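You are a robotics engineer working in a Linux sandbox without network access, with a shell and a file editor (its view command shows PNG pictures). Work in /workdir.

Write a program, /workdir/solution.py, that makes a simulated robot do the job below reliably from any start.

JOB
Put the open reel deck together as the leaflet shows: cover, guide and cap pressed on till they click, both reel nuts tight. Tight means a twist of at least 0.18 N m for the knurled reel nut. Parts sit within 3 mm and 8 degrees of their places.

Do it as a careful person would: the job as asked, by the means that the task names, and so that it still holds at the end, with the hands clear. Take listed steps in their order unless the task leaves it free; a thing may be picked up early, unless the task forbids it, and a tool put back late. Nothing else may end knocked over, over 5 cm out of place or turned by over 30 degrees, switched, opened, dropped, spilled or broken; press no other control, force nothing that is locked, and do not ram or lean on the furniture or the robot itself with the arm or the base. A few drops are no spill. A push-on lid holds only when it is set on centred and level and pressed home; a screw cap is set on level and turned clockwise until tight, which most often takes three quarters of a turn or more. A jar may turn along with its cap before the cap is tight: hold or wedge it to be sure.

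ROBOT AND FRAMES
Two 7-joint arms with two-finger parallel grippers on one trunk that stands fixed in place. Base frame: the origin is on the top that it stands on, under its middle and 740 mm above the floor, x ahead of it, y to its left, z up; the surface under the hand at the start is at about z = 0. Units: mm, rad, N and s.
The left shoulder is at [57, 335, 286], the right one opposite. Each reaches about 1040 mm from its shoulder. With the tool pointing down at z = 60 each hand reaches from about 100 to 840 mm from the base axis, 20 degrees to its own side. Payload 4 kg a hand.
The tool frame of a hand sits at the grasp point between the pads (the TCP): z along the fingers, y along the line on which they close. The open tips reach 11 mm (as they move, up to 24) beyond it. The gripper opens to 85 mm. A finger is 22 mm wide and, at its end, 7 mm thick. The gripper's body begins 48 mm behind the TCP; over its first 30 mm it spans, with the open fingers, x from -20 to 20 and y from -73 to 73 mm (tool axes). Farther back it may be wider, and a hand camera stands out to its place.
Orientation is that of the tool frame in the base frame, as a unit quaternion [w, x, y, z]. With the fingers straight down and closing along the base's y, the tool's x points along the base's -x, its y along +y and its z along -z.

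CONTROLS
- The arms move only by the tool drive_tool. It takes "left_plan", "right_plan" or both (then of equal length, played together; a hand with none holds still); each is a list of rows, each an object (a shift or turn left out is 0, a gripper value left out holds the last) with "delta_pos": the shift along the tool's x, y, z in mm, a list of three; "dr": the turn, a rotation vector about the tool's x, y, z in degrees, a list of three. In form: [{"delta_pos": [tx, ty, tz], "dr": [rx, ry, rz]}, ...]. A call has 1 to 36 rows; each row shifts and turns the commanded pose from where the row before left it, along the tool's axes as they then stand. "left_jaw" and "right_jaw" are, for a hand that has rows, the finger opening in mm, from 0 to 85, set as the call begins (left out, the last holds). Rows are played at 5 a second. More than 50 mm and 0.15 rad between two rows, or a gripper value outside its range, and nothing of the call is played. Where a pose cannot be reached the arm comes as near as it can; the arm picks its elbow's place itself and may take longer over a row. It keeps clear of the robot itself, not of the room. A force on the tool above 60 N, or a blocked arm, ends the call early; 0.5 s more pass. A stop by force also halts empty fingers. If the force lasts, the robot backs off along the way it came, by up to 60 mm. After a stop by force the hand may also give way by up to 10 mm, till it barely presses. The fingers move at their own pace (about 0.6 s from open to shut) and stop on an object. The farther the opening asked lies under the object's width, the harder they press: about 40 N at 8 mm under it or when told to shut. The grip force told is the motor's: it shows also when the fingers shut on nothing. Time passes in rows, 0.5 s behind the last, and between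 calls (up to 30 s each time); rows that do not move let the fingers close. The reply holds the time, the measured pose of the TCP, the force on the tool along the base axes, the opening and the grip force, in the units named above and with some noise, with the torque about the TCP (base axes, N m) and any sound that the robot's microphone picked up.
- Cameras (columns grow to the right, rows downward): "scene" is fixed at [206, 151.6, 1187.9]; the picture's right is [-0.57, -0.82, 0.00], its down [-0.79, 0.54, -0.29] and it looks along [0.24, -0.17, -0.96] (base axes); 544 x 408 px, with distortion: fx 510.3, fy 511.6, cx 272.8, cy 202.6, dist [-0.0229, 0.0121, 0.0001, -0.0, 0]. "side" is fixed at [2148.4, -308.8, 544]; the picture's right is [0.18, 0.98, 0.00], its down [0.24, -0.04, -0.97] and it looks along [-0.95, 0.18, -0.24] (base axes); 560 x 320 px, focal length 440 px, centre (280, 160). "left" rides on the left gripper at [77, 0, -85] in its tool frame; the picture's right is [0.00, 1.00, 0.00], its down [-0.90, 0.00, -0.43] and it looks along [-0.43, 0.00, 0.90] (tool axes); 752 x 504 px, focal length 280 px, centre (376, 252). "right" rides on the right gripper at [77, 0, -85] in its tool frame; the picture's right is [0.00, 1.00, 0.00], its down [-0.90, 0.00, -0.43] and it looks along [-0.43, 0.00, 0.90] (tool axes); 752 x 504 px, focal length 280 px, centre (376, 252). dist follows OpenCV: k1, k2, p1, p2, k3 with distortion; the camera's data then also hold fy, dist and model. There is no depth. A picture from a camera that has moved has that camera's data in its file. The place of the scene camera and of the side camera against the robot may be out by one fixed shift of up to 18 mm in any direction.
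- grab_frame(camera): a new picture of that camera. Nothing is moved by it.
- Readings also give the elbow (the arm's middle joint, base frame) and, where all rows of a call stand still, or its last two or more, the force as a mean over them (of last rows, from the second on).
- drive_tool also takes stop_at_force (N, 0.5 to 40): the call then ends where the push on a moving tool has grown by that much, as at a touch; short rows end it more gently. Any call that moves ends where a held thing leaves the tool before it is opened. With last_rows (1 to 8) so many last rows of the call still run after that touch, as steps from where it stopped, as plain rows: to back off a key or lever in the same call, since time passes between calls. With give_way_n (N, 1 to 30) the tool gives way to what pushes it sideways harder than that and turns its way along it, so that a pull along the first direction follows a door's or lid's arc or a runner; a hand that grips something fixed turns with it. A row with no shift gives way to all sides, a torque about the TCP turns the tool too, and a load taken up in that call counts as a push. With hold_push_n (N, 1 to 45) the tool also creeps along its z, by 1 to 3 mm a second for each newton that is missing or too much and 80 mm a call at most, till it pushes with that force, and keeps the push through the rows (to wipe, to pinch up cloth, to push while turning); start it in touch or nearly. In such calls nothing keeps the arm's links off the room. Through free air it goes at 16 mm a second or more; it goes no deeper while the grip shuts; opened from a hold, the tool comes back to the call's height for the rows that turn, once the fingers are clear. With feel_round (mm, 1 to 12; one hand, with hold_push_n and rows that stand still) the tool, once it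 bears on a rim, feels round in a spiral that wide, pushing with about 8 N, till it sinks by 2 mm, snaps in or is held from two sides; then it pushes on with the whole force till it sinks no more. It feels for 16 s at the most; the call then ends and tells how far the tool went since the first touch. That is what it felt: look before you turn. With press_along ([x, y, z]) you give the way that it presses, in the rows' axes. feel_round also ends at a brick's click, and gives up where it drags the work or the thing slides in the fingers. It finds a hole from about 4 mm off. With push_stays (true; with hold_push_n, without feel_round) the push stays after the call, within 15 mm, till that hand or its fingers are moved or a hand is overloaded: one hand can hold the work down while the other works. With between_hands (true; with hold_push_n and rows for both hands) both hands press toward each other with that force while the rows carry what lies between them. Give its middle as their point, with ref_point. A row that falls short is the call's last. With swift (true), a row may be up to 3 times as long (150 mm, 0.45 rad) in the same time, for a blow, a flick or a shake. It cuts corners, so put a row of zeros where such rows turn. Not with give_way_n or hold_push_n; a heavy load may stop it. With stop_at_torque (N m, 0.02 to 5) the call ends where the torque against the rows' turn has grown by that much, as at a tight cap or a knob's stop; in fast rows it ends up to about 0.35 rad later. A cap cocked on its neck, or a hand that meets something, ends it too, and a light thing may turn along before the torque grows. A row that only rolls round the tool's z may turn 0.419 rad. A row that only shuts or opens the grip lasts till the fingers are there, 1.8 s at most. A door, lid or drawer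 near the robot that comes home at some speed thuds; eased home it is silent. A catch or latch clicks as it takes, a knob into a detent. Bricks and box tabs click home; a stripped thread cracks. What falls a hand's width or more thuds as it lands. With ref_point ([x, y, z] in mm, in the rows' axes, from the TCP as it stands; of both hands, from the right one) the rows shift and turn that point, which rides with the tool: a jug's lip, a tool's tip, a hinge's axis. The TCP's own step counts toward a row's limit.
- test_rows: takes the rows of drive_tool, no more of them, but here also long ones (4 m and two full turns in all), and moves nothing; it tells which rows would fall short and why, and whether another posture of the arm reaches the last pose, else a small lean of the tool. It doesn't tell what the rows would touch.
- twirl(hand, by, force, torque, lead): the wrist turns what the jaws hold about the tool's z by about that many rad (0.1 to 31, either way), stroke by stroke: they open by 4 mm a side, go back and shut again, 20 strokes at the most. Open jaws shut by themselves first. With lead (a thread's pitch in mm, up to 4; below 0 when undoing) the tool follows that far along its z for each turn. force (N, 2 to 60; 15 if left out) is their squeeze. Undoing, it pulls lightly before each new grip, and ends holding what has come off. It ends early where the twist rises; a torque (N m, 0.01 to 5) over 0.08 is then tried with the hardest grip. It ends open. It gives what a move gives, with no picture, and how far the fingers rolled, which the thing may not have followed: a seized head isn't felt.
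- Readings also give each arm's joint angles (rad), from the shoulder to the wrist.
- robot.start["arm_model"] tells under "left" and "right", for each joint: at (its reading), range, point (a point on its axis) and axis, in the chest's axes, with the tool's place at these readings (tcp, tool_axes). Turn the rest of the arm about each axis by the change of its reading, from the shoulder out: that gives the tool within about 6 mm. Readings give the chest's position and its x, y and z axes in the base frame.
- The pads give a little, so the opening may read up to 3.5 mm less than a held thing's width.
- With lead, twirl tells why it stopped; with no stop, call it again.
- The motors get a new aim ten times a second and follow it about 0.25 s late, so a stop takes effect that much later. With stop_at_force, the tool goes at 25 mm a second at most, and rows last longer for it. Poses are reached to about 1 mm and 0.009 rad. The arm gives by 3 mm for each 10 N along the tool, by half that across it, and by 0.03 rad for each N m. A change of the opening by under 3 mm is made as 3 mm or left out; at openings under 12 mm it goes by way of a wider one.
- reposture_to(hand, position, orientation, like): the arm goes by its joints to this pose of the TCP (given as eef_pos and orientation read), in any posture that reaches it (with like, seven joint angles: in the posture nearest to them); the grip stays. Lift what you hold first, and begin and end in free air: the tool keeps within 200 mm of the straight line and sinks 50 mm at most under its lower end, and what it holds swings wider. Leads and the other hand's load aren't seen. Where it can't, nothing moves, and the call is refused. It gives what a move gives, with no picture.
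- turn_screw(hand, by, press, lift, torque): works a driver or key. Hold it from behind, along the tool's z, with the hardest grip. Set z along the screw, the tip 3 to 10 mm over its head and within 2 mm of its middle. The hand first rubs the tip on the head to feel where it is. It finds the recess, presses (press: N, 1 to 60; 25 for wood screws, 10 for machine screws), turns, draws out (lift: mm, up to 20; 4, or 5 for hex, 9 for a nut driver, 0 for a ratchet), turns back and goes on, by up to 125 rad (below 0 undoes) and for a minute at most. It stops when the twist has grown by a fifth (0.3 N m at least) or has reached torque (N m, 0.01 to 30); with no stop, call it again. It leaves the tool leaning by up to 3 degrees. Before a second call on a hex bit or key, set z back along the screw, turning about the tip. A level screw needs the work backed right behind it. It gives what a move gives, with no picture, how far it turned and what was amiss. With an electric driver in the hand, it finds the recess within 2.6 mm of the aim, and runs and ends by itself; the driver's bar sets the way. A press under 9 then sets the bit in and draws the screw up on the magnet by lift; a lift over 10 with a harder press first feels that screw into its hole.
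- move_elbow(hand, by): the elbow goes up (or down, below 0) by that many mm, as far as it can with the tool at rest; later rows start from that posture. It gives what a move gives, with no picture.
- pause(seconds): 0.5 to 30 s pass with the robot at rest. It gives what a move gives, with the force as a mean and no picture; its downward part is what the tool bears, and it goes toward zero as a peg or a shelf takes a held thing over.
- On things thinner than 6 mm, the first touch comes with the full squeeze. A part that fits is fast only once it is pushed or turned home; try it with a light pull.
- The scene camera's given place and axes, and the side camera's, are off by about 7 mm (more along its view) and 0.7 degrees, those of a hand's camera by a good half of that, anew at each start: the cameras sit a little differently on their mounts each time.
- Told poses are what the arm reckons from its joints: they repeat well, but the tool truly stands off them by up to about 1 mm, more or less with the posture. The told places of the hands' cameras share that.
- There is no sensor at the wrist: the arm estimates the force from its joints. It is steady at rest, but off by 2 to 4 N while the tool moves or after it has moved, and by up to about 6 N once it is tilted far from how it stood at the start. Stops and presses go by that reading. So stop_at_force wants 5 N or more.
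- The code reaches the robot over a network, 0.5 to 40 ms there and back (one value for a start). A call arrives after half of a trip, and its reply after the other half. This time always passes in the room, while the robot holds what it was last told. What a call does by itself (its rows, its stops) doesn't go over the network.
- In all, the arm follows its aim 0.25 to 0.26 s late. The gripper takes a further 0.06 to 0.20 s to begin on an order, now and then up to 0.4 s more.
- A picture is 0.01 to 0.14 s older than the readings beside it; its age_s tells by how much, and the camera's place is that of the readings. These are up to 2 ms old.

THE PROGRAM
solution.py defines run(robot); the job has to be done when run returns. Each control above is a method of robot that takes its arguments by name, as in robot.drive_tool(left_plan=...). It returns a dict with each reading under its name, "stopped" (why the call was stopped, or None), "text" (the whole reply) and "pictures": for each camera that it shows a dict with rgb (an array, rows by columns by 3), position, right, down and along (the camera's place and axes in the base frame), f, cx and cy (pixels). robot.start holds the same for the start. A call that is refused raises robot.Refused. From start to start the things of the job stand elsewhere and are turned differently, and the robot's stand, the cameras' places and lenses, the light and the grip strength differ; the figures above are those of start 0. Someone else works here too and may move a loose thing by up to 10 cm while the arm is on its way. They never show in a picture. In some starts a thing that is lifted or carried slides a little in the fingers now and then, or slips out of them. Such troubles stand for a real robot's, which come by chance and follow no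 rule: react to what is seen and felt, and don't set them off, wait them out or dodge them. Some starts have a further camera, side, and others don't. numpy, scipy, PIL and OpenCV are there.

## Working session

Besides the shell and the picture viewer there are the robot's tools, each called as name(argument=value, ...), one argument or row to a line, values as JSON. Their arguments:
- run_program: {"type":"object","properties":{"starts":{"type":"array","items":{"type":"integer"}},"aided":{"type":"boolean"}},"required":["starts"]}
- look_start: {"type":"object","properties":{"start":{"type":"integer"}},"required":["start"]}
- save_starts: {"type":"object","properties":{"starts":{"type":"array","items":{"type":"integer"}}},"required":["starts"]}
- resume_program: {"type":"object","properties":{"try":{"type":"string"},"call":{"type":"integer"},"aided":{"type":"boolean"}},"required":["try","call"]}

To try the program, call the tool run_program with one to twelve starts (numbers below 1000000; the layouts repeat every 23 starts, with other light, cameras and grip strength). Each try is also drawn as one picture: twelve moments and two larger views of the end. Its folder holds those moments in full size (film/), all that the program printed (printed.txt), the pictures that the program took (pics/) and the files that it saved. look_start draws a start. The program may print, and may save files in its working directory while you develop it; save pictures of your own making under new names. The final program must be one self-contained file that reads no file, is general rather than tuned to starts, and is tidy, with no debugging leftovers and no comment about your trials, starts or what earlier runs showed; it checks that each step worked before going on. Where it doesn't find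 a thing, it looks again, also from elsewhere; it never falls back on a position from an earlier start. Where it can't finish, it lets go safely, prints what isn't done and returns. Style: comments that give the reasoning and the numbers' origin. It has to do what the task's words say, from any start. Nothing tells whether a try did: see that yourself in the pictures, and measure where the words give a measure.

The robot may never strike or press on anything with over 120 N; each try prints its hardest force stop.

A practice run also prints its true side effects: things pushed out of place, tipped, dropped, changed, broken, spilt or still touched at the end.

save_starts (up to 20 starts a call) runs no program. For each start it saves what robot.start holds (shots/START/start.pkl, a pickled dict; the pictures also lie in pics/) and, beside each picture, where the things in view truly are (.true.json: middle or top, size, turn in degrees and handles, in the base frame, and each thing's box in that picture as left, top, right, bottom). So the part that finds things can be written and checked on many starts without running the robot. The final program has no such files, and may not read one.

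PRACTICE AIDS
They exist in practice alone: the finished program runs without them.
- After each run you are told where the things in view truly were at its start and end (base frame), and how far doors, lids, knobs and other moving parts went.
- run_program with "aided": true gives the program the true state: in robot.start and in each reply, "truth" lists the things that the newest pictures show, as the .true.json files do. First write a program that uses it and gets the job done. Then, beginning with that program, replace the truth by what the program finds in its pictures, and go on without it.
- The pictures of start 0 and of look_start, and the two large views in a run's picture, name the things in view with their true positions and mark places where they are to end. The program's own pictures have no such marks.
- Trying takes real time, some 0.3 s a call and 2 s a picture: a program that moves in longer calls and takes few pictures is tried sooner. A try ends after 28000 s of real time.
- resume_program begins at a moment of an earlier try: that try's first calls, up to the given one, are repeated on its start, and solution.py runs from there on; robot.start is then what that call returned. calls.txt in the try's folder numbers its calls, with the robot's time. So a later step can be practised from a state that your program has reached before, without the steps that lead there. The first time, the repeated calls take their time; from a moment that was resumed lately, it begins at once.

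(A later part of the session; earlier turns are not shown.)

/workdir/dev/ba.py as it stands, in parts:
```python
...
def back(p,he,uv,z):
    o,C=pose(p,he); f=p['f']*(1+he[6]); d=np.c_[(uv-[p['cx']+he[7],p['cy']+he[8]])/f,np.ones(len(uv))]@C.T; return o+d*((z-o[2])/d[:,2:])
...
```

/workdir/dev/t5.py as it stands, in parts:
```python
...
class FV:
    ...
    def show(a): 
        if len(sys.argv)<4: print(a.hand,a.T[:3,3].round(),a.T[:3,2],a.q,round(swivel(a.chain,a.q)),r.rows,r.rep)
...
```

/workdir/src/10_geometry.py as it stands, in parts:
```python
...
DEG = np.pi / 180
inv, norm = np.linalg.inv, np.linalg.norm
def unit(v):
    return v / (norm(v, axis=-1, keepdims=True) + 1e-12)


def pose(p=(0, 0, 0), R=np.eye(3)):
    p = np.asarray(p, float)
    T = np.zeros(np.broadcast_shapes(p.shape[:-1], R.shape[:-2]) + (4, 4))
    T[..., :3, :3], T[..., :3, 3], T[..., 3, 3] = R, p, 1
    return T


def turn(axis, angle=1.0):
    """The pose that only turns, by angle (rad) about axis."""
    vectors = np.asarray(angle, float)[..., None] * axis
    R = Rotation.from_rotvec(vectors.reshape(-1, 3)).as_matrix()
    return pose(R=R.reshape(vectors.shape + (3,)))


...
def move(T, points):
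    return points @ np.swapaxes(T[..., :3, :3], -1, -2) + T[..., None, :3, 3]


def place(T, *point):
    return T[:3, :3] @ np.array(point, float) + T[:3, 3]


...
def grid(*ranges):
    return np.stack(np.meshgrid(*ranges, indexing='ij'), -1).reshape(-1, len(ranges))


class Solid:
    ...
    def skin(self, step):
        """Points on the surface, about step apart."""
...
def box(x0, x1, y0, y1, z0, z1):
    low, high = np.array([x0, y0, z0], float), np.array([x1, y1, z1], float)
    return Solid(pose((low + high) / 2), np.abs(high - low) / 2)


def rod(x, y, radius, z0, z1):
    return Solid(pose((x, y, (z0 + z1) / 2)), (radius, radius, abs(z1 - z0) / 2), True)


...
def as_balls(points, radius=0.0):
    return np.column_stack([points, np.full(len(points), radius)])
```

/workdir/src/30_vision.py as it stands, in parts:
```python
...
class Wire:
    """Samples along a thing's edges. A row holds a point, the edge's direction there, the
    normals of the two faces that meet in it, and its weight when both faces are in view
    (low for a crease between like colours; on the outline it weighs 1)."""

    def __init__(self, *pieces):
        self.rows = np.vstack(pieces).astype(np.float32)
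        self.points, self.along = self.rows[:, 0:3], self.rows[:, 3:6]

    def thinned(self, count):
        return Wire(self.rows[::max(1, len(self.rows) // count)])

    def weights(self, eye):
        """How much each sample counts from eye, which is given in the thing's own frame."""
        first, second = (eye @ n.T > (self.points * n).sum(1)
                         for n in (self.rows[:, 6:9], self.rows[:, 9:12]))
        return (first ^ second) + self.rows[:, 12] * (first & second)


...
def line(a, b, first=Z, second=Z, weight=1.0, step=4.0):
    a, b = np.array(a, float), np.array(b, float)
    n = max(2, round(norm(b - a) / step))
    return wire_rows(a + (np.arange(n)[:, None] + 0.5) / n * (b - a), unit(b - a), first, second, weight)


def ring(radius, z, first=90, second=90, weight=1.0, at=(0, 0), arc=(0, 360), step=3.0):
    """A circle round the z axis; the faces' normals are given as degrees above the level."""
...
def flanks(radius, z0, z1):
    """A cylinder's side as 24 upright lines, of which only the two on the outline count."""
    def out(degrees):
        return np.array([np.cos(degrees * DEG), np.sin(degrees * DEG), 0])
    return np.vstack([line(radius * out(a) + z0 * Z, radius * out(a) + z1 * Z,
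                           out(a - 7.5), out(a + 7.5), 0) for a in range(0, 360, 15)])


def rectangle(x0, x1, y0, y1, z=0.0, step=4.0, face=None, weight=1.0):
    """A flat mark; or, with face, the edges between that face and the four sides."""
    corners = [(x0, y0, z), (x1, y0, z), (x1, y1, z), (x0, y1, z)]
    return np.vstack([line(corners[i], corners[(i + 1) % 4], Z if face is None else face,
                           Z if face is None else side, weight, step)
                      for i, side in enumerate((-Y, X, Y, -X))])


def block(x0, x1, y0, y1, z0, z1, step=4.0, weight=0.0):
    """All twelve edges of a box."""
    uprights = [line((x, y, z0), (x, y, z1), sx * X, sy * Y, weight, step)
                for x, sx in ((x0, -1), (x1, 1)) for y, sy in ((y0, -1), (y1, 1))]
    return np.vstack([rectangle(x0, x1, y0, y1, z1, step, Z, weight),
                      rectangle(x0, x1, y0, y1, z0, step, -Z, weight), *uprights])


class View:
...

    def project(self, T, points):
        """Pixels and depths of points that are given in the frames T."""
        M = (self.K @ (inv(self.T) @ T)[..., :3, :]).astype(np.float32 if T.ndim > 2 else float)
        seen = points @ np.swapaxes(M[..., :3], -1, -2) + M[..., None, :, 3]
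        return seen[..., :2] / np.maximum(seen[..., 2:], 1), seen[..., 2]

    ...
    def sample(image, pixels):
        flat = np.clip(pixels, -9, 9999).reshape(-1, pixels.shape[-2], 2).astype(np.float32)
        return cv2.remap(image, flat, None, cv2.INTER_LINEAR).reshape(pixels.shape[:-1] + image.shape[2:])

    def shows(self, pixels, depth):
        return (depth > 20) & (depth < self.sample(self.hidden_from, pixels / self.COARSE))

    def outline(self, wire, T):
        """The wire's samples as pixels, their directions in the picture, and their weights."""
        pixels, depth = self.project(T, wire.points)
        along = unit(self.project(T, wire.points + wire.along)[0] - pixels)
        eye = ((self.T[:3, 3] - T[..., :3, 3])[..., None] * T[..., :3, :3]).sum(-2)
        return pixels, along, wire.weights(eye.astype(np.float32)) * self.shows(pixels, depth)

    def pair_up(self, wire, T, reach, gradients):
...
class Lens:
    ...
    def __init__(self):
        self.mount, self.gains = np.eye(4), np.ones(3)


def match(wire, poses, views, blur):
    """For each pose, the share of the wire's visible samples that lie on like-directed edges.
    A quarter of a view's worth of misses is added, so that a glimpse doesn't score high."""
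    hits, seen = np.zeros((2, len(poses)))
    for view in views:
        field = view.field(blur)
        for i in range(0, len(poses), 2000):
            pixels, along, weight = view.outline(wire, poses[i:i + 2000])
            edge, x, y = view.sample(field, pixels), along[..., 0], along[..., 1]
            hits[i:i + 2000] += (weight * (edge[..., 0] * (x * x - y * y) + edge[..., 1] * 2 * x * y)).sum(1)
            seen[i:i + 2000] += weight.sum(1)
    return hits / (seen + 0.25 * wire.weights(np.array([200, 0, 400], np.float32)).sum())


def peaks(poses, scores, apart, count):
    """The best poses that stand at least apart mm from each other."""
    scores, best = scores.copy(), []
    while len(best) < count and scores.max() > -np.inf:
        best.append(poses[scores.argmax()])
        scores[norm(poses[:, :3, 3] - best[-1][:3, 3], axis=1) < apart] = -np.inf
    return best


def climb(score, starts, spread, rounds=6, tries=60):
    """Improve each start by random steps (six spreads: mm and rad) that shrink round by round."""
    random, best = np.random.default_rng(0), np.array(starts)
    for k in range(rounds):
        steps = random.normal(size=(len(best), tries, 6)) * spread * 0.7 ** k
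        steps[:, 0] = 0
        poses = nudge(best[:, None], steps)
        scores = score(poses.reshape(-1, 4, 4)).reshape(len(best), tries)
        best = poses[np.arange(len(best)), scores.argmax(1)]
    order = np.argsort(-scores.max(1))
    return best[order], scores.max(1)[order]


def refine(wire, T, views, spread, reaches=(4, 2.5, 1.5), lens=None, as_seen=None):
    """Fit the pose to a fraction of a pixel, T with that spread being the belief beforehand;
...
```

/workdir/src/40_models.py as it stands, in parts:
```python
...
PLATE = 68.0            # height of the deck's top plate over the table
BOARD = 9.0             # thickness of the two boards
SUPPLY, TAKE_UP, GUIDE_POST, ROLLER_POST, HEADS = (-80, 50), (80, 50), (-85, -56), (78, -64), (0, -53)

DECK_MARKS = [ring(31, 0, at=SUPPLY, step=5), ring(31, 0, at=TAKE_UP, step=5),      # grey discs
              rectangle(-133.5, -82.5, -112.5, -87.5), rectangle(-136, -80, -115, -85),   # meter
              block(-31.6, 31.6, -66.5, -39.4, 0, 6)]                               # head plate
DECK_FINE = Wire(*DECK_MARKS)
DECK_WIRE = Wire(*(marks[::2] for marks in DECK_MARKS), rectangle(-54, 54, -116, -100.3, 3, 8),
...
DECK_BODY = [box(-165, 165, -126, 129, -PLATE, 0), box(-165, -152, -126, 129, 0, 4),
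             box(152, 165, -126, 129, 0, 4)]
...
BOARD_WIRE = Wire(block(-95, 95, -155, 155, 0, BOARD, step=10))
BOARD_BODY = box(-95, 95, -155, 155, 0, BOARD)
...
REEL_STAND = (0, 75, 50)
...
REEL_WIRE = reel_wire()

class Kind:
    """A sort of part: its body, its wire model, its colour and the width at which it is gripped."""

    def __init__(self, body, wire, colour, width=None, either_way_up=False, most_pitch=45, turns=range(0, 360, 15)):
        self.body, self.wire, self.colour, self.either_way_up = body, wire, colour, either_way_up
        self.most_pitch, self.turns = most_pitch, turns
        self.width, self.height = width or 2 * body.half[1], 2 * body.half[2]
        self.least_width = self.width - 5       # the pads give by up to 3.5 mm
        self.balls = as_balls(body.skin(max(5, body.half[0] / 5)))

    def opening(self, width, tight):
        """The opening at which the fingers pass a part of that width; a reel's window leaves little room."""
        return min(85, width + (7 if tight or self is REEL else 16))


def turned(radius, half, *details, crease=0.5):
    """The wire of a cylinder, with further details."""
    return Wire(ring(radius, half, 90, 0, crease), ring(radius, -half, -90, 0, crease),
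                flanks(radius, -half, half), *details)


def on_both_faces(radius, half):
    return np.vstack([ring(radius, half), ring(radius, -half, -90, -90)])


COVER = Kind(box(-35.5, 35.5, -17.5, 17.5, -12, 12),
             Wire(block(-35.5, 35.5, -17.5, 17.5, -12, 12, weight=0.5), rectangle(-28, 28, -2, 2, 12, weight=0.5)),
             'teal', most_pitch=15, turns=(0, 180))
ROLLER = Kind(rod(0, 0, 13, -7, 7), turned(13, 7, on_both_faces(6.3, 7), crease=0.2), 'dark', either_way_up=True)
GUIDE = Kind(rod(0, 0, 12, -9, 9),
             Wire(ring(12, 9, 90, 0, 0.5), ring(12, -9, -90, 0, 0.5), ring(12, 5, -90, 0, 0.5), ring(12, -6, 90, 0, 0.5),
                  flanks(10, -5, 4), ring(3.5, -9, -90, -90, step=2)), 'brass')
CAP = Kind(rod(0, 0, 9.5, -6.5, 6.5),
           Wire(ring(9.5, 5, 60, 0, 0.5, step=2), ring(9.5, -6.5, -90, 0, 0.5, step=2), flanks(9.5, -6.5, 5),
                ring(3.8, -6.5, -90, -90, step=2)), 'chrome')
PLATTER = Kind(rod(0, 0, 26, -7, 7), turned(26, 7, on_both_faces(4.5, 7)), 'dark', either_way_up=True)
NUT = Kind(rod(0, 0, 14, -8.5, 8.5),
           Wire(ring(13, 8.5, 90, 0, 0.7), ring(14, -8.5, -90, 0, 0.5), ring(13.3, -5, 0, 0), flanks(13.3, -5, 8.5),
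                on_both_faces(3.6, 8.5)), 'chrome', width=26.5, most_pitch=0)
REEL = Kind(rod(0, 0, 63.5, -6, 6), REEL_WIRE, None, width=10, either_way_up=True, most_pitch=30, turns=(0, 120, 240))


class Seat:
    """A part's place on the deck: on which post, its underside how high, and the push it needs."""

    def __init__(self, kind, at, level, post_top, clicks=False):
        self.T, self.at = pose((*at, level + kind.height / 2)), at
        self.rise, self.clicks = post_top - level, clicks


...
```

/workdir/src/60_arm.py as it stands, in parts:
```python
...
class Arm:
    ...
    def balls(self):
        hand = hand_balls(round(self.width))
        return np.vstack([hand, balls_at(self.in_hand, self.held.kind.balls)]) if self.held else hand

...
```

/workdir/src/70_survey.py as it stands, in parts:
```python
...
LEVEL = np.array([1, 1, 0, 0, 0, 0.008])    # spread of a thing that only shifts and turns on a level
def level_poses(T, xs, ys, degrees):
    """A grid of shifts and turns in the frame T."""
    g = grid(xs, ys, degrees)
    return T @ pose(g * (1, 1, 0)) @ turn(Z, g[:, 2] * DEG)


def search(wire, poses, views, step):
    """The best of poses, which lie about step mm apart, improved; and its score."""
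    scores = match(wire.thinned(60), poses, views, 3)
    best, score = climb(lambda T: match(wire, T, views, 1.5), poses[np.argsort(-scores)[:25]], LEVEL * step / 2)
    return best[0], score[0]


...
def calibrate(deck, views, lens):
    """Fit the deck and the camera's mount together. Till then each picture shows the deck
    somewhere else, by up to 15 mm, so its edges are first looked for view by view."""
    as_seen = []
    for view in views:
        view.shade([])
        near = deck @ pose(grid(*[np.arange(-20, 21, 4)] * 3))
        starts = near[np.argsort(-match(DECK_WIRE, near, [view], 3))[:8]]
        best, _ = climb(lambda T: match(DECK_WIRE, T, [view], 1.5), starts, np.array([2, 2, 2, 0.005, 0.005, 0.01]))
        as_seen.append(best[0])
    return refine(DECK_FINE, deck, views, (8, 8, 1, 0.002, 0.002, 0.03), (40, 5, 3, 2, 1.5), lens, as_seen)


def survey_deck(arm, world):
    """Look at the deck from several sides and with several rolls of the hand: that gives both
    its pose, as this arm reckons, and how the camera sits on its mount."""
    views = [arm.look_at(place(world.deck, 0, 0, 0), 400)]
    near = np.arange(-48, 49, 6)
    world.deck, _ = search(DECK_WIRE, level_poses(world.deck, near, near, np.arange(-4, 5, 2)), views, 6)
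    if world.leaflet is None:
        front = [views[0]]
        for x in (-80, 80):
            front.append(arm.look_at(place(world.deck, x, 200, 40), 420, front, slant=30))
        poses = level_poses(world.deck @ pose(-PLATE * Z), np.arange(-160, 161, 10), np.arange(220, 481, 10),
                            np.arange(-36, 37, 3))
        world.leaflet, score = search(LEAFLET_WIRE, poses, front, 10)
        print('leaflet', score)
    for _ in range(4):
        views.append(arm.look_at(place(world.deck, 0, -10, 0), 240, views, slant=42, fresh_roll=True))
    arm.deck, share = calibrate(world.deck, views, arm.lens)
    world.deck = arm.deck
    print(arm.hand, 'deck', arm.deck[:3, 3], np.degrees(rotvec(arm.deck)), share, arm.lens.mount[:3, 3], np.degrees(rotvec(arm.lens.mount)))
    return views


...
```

View /workdir/v/a.png

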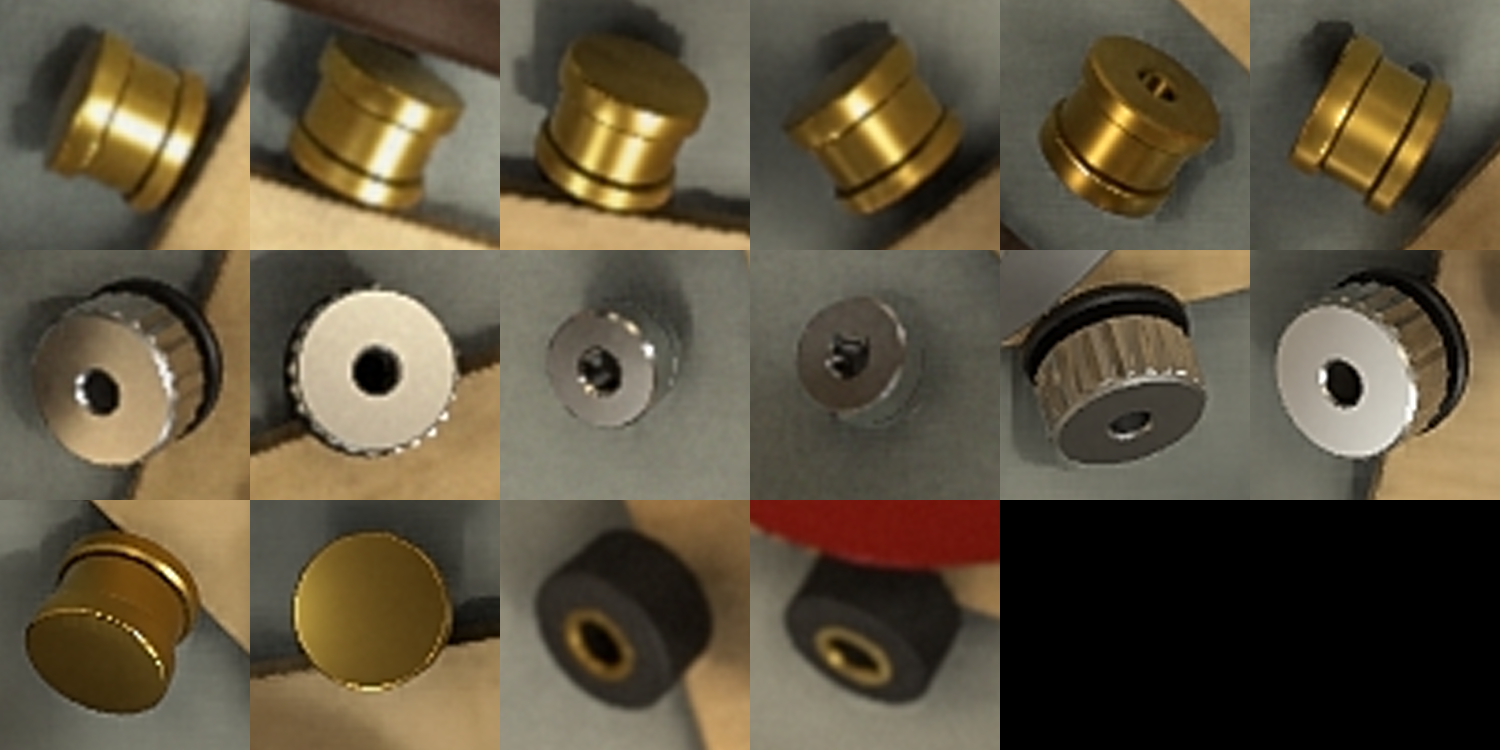

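```bash
cd /workdir && python3 - <<'EOF'
p='/workdir/src/30_vision.py'; s=open(p).read()
s=s.replace('''    normals of the two faces that meet in it, and its weight when both faces are in view
    (low for a crease between like colours; on the outline it weighs 1)."""''','''    normals of the two faces that meet in it, and its weight when both faces are in view: low
    for a crease between like colours, below 0 where no edge may be. On the outline it weighs 1."""''')
s=s.replace("            seen[i:i + 2000] += weight.sum(1)\n","            seen[i:i + 2000] += weight.clip(0).sum(1)\n")
s=s.replace("wire.weights(np.array([200, 0, 400], np.float32)).sum())","wire.weights(np.array([200, 0, 400], np.float32)).clip(0).sum())")
s=s.replace('''    def project(self, T, points):''','''    def colours(self):
        """How well each pixel fits the classes of COLOURS, from 0 to 1. Colours are taken against
        the deck's plate; the bounds lie midway between what the parts, boards and table show."""
        if 'colours' not in self.fields:
            image = cv2.GaussianBlur(self.rgb.astype(np.float32), (0, 0), 1) * self.lens.gains.astype(np.float32)
            red, green, blue = np.log(image + 0.05).transpose(2, 0, 1)
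            light, ruddy, golden = image.mean(2), red - green, green - blue

            def above(value, bound, width):
                return np.clip((value - bound) / width + 0.5, 0, 1)
            grey = above(0.3, ruddy, 0.15) * above(ruddy, -0.12, 0.1) * above(0.35, golden, 0.25)
            classes = dict(teal=above(-0.05, ruddy, 0.1), dark=grey * above(0.52, light, 0.25),
                           steel=grey * above(light, 0.36, 0.15), red=above(ruddy, 0.6, 0.3),
                           brass=above(golden, 0.36, 0.2) * above(0.5, ruddy, 0.2))
            self.fields['colours'] = {name: np.uint8(255 * fit) for name, fit in classes.items()}
        return self.fields['colours']

    def project(self, T, points):''').replace("the classes of COLOURS","each class of colour")
s=s.replace('''        eye = ((self.T[:3, 3] - T[..., :3, 3])[..., None] * T[..., :3, :3]).sum(-2)
        return pixels, along, wire.weights(eye.astype(np.float32)) * self.shows(pixels, depth)
''','''        return pixels, along, wire.weights(self.eye(T)) * self.shows(pixels, depth)

    def eye(self, T):
        """The camera's place in the frames T."""
        return ((self.T[:3, 3] - T[..., :3, 3])[..., None] * T[..., :3, :3]).sum(-2).astype(np.float32)
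''')
s=s.replace('''def peaks(''','''def tint(patches, poses, views):
    """For each pose, the share of the visible samples of patches (colour: Wire) that have their colour."""
    hits, seen = np.zeros((2, len(poses)))
    for view, (colour, patch), i in itertools.product(views, patches.items(), range(0, len(poses), 4000)):
        pixels, depth = view.project(poses[i:i + 4000], patch.points)
        weight = patch.weights(view.eye(poses[i:i + 4000])) * view.shows(pixels, depth)
        hits[i:i + 4000] += (weight * view.sample(view.colours()[colour], pixels)).sum(1) / 255
        seen[i:i + 4000] += weight.sum(1)
    return hits / (seen + 0.5)


def peaks(''')
s=s.replace("self.mount, self.gains = np.eye(4), np.ones(3)","self.mount, self.gains = np.eye(4), np.full(3, 1 / 150)")
open(p,'w').write(s)

p='/workdir/src/40_models.py'; s=open(p).read()
a=s.index('DECK_MARKS ='); b=s.index('DECK_FINE')
s=s[:a]+'''DECK_MARKS = [ring(31, 0.9, at=SUPPLY, step=5), ring(31, 0.9, at=TAKE_UP, step=5),              # grey discs
              rectangle(-133.5, -82.5, -112.5, -87.5, 0.9), rectangle(-136, -80, -115, -85, 0.9),   # meter
              block(-31.6, 31.6, -66.5, -39.4, 0.9, 6.9)]                                       # head plate
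'''+s[b:]
a=s.index('class Kind:'); b=s.index('class Seat:')
s=s[:a]+'''class Kind:
    """A sort of part: its body, its edges and its patches of colour; the most pitch (degrees) of a
    grip in which it can be fitted, and the turns about its axis in which it may end."""

    def __init__(self, body, wire, patches, width=None, either_way_up=False, most_pitch=45, turns=range(0, 360, 15)):
        self.body, self.wire, self.patches, self.either_way_up = body, wire, patches, either_way_up
        self.most_pitch, self.turns = most_pitch, turns
        self.width, self.height = width or 2 * body.half[1], 2 * body.half[2]
        self.least_width = self.width - 5       # the pads give by up to 3.5 mm
        self.balls = as_balls(body.skin(max(5, body.half[0] / 5)))

    def opening(self, width, tight):
        """The opening at which the fingers pass a part of that width; a reel's window leaves little room."""
        return min(85, width + (7 if tight or self is REEL else 16))


def turned(radius, half, *details, crease=0.5):
    """The wire of a cylinder, with further details."""
    return Wire(ring(radius, half, 90, 0, crease), ring(radius, -half, -90, 0, crease),
                flanks(radius, -half, half), *details)


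def on_faces(radius, half, step=3.0):
    return np.vstack([ring(radius, half, step=step), ring(radius, -half, -90, -90, step=step)])


def on_side(radius, z):
    return ring(radius, z, 0, 0, step=8)


COVER = Kind(box(-35.5, 35.5, -17.5, 17.5, -12, 12),
             Wire(block(-35.2, 35.2, -17.3, 17.3, -12, 12, weight=0.5),
                  rectangle(-28, 28, -1.6, 1.6, 12, weight=0.5),                            # the stripe on top
                  *(line((-32, y, -12), (32, y, -12), -Z, -Z, 0.5) for y in (-14.3, 14.3))),  # the walls, from below
             dict(teal=Wire(*(line(a - 30 * X, a + 30 * X, n, n, step=15) for n in (Z, -Z, Y, -Y)
                              for a in (n * (0, 17.5, 12) + np.cross(n, X) * s * (0, 10, 6) for s in (1, -1))))),
             most_pitch=15, turns=(0, 180))
ROLLER = Kind(rod(0, 0, 13, -7, 7), turned(12.9, 6.6, on_faces(4.4, 6.8), on_faces(6.7, 7), crease=0.2),
              dict(dark=Wire(on_faces(10, 7, 8), on_side(13, 0))), either_way_up=True)
GUIDE = Kind(rod(0, 0, 12, -9, 9),
             Wire(ring(11.9, 8.8, 90, 0, 0.6), ring(11.9, -8.7, -90, 0, 0.6), ring(12, 5, -90, 0, 0.5),
                  ring(12, -5, 90, 0, 0.5), flanks(10, -4, 4),
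                  ring(3.7, -9, -90, -90, step=2), ring(3.7, 9, weight=-1.5, step=2)),      # a hole below, none on top
             dict(brass=Wire(on_faces(8, 9, 8), on_side(10, 0))))
CAP = Kind(rod(0, 0, 9.5, -6.5, 6.5),
           Wire(ring(9.3, 4.9, 65, 0, 0.8, step=2), ring(9.3, -6.3, -90, 0, 0.7, step=2), flanks(9.5, -6, 4.5),
                ring(3.8, -6.3, -90, -90, step=2), ring(3.8, 6.3, weight=-0.7, step=2)),
           dict(steel=Wire(ring(5, 6, step=5), ring(7, -6.5, -90, -90, step=7))))
PLATTER = Kind(rod(0, 0, 26, -7, 7), turned(25.8, 6.7, on_faces(4.6, 7, 2)),
               dict(dark=Wire(on_faces(12, 7, 12), on_faces(22, 7, 14))), either_way_up=True)
NUT = Kind(rod(0, 0, 14, -8.5, 8.5),
           Wire(ring(12.3, 8.1, 90, 0, 0.7), ring(13.8, -8.3, -90, 0, 0.6), ring(12.6, -4, 0, 0), flanks(12.7, -4, 8),
                on_faces(3.3, 8, 1.5)),
           dict(steel=Wire(ring(8, 8.5, step=5)), dark=Wire(ring(9, -8.5, -90, -90, step=6), on_side(13.5, -6.3))),
           width=25, most_pitch=0)
REEL = Kind(rod(0, 0, 63.5, -6, 6), REEL_WIRE, dict(red=Wire(on_faces(59, 6, 15), on_faces(13, 6, 10))),
            width=10, either_way_up=True, most_pitch=30, turns=(0, 120, 240))


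'''+s[b:]
open(p,'w').write(s)
EOF
cat > src/72_finding.py <<'EOF'


# ---------------------------------------------------------------------------
# Finding the parts.
# ---------------------------------------------------------------------------

def ground(world, spots):
    """For places on the table: the height of what lies there, and, beside a board, the vector
    from the board's edge to the place."""
    height, beside = np.zeros(len(spots)), np.full((len(spots), 3), 1e3)
    for T, body, top in [(board, BOARD_BODY, BOARD) for board in world.boards] + [(world.deck, DECK_BODY[0], PLATE)]:
        local = move(inv(T @ body.T), spots) * (1, 1, 0)
        out = (local - local.clip(-body.half, body.half)) @ T[:3, :3].T
        height[norm(out, axis=1) < 0.01] = top
        if body is BOARD_BODY:
            beside = np.where(norm(out, axis=1, keepdims=True) < norm(beside, axis=1, keepdims=True), out, beside)
    return height, beside


def stances(kind, every):
    """The orientations in which a part can rest on a level: upright, or with every, all of them."""
    def turned_round(R, span, step):
        return turn(Z, np.arange(0, span, step) * DEG) @ R
    flat, side, head = np.eye(4), turn(X, np.pi / 2), turn(X, np.pi)
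    if kind is REEL:
        return turned_round(flat, 120, 8)
    if kind is COVER:
        ways = [turned_round(flat, 180, 9)]
        others = [turned_round(head, 180, 9), turned_round(side, 360, 9), turned_round(turn(Y, np.pi / 2), 360, 15)]
    else:
        ways = [flat[None]]
        others = [turned_round(side, 180, 18)] if kind.either_way_up else [head[None], turned_round(side, 360, 18)]
    return np.concatenate(ways + others * every)


def resting(kind, R, spots, height, beside):
    """A part's poses at spots in the stance R: level, or tipped off a board's edge onto the table."""
    points = move(R, kind.balls[:, :3])
    half, away, out = -points[:, 2].min(), norm(beside, axis=1), unit(beside)
    tilt, overhang = np.zeros((2, len(spots)))
    near = np.flatnonzero((height == 0) & (away < norm(points[:, :2], axis=1).max() + 4))
    reach = (out[near] @ points.T).max(1)
    for _ in range(4):      # its underside lies on the edge, and its far rim on the table
        overhang[near] = ((away[near] - half * np.sin(tilt[near])) / np.cos(tilt[near])).clip(0)
        tilt[near] = np.arcsin(np.minimum(BOARD / (reach + overhang[near]), 0.75))
    tilt[near[overhang[near] > reach]] = 0
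    z = np.where(tilt > 0, BOARD - overhang * np.sin(tilt), height) + half * np.cos(tilt)
    return pose(spots * (1, 1, 0) + z[:, None] * Z) @ turn(np.cross(Z, out), tilt) @ R


def likeness(kind, poses, views, blur=1.2):
    """How well the pictures show such a part at each pose: by its edges, less up to 60 % for wrong colours."""
    edges = match(kind.wire, poses, views, blur)
    return edges if kind is REEL else edges * (0.4 + 0.6 * tint(kind.patches, poses, views))


def sightings(world, kind, spots, views, every, count):
    """The count likeliest poses of such a part at spots, and their likeness, the best first."""
    height, beside = ground(world, spots)
    poses = np.concatenate([resting(kind, R, spots, height, beside) for R in stances(kind, every)])
    if kind is REEL:
        stands = [board @ pose(REEL_STAND) for board in world.boards]
        poses = np.concatenate([poses, *(T @ stances(kind, every) for T in stands
                                         if norm(spots[:, :2] - T[:2, 3], axis=1).min() < 10)])
    weight = np.ones(len(poses)) if kind is REEL else tint(kind.patches, poses, views)
    keep = np.argsort(-weight)[:max(200, (weight > 0.25).sum())]
    scores = match(kind.wire.thinned(70), poses[keep], views, 2.2) * (0.4 + 0.6 * weight[keep])
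    starts = distinct(poses[keep], scores, 3 * count + 6)
    spread = np.array([1.2, 1.2, 0.4, 0.04, 0.04, 0.05]) * ((1, 1, 1, 0.3, 0.3, 0.5) if kind is REEL else 1)
    poses, scores = climb(lambda T: likeness(kind, T, views), starts, spread, 5, 40)
    found = []
    for T, score in zip(poses, scores):
        if all(norm(T[:3, 3] - other[:3, 3]) > kind.body.half[1] for other, _ in found):
            found.append((T, score))
    return found[:count]


def distinct(poses, scores, count):
    """The best poses that differ from each other by 7 mm or by 40 degrees of their axis."""
    order = np.argsort(-scores)[:3000]
    poses, best = poses[order], []
    while len(poses) and len(best) < count:
        best.append(poses[0])
        poses = poses[(norm(poses[:, :3, 3] - best[-1][:3, 3], axis=1) > 7) | (poses[:, :3, 2] @ best[-1][:3, 2] < 0.77)]
    return best


def disc(centre, radius, step):
    spots = grid(*[np.arange(-(radius // step), radius // step + 1) * step] * 2, [0])
    return centre * (1, 1, 0) + spots[norm(spots, axis=1) <= radius]


def side_spots(world, side, step):
    """The table on one side of the deck, as far as parts are laid out."""
    return move(world.deck, grid(side * np.arange(170, 545, step), np.arange(-245, 230, step), [-PLATE]))


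def find_board(world, side, views):
    """The board on that side. Its wire is the same both ways round; its reel stands toward the back."""
    poses = level_poses(world.deck @ pose(-PLATE * Z), side * np.arange(250, 430, 6), np.arange(-150, 151, 6), np.arange(-24, 25, 2))
    board, score = search(BOARD_WIRE, poses, views, 6)
    return refine(BOARD_WIRE, board, views, 3 * LEVEL)[0], score
EOF
python3 - <<'EOF'
p='/workdir/src/30_vision.py'; s=open(p).read()
a=s.index('def peaks('); b=s.index('def climb('); s=s[:a]+s[b:]; open(p,'w').write(s)
p='/workdir/src/70_survey.py'; s=open(p).read()
s=s.replace("(8, 8, 1, 0.002, 0.002, 0.03)","(8, 8, 0.1, 0.002, 0.002, 0.03)")
s=s.replace('''def survey_deck(''','''def white_balance(deck, views, lens):
    """Take the deck's plate, most of which is bare, as this camera's white."""
    plate = grid(np.arange(-140, 141, 8), np.arange(-80, 116, 8), [0.0])
    colours = []
    for view in views:
        pixels, depth = view.project(deck, plate)
        colours.append(view.sample(view.rgb, pixels)[view.shows(pixels, depth)])
    lens.gains = 1 / np.median(np.vstack(colours), 0)


def survey_deck(''')
s=s.replace("    world.deck = arm.deck\n","    white_balance(arm.deck, views, arm.lens)\n    world.deck = arm.deck\n")
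open(p,'w').write(s)
EOF
cat dev/t8.py
```

```text
exec(open('/workdir/dev/viz.py').read())
for f in sorted(glob.glob('runs/010_*/survey.pkl')):
    D=survey(f); d=tget(D['truth'],'open reel deck')[0]; T0=pose((*d['centre'][:2],68))@turn(Z,d['yaw']*DEG)@pose((0,-1.5,0)); raw=pickle.load(open(f,'rb'))
    for h in ('right','left'):
        L=D['lens'][h]; L.mount=np.eye(4); views=D[h+'_deck']; t=time.time()
        near=np.arange(-48,49,6); T,_=search(DECK_WIRE,level_poses(T0,near,near,np.arange(-4,5,2)),views[:1],6)
        T,share=calibrate(T,views,L)
        res=[refine(DECK_FINE,T,[v],(2,2,0,0,0,0))[0][:2,3]-T[:2,3] for v in views]
        print(f[9:16],h[0],T[:3,3]-T0[:3,3],round(yaw(T)-yaw(T0),2),round(share,2),L.mount[:3,3],np.degrees(rotvec(L.mount)),'res',norm(res,axis=1),round(time.time()-t,1))
        raw[h+'_mount']=L.mount; raw[h+'_T']=T
    pickle.dump(raw,open(f,'wb'))
```

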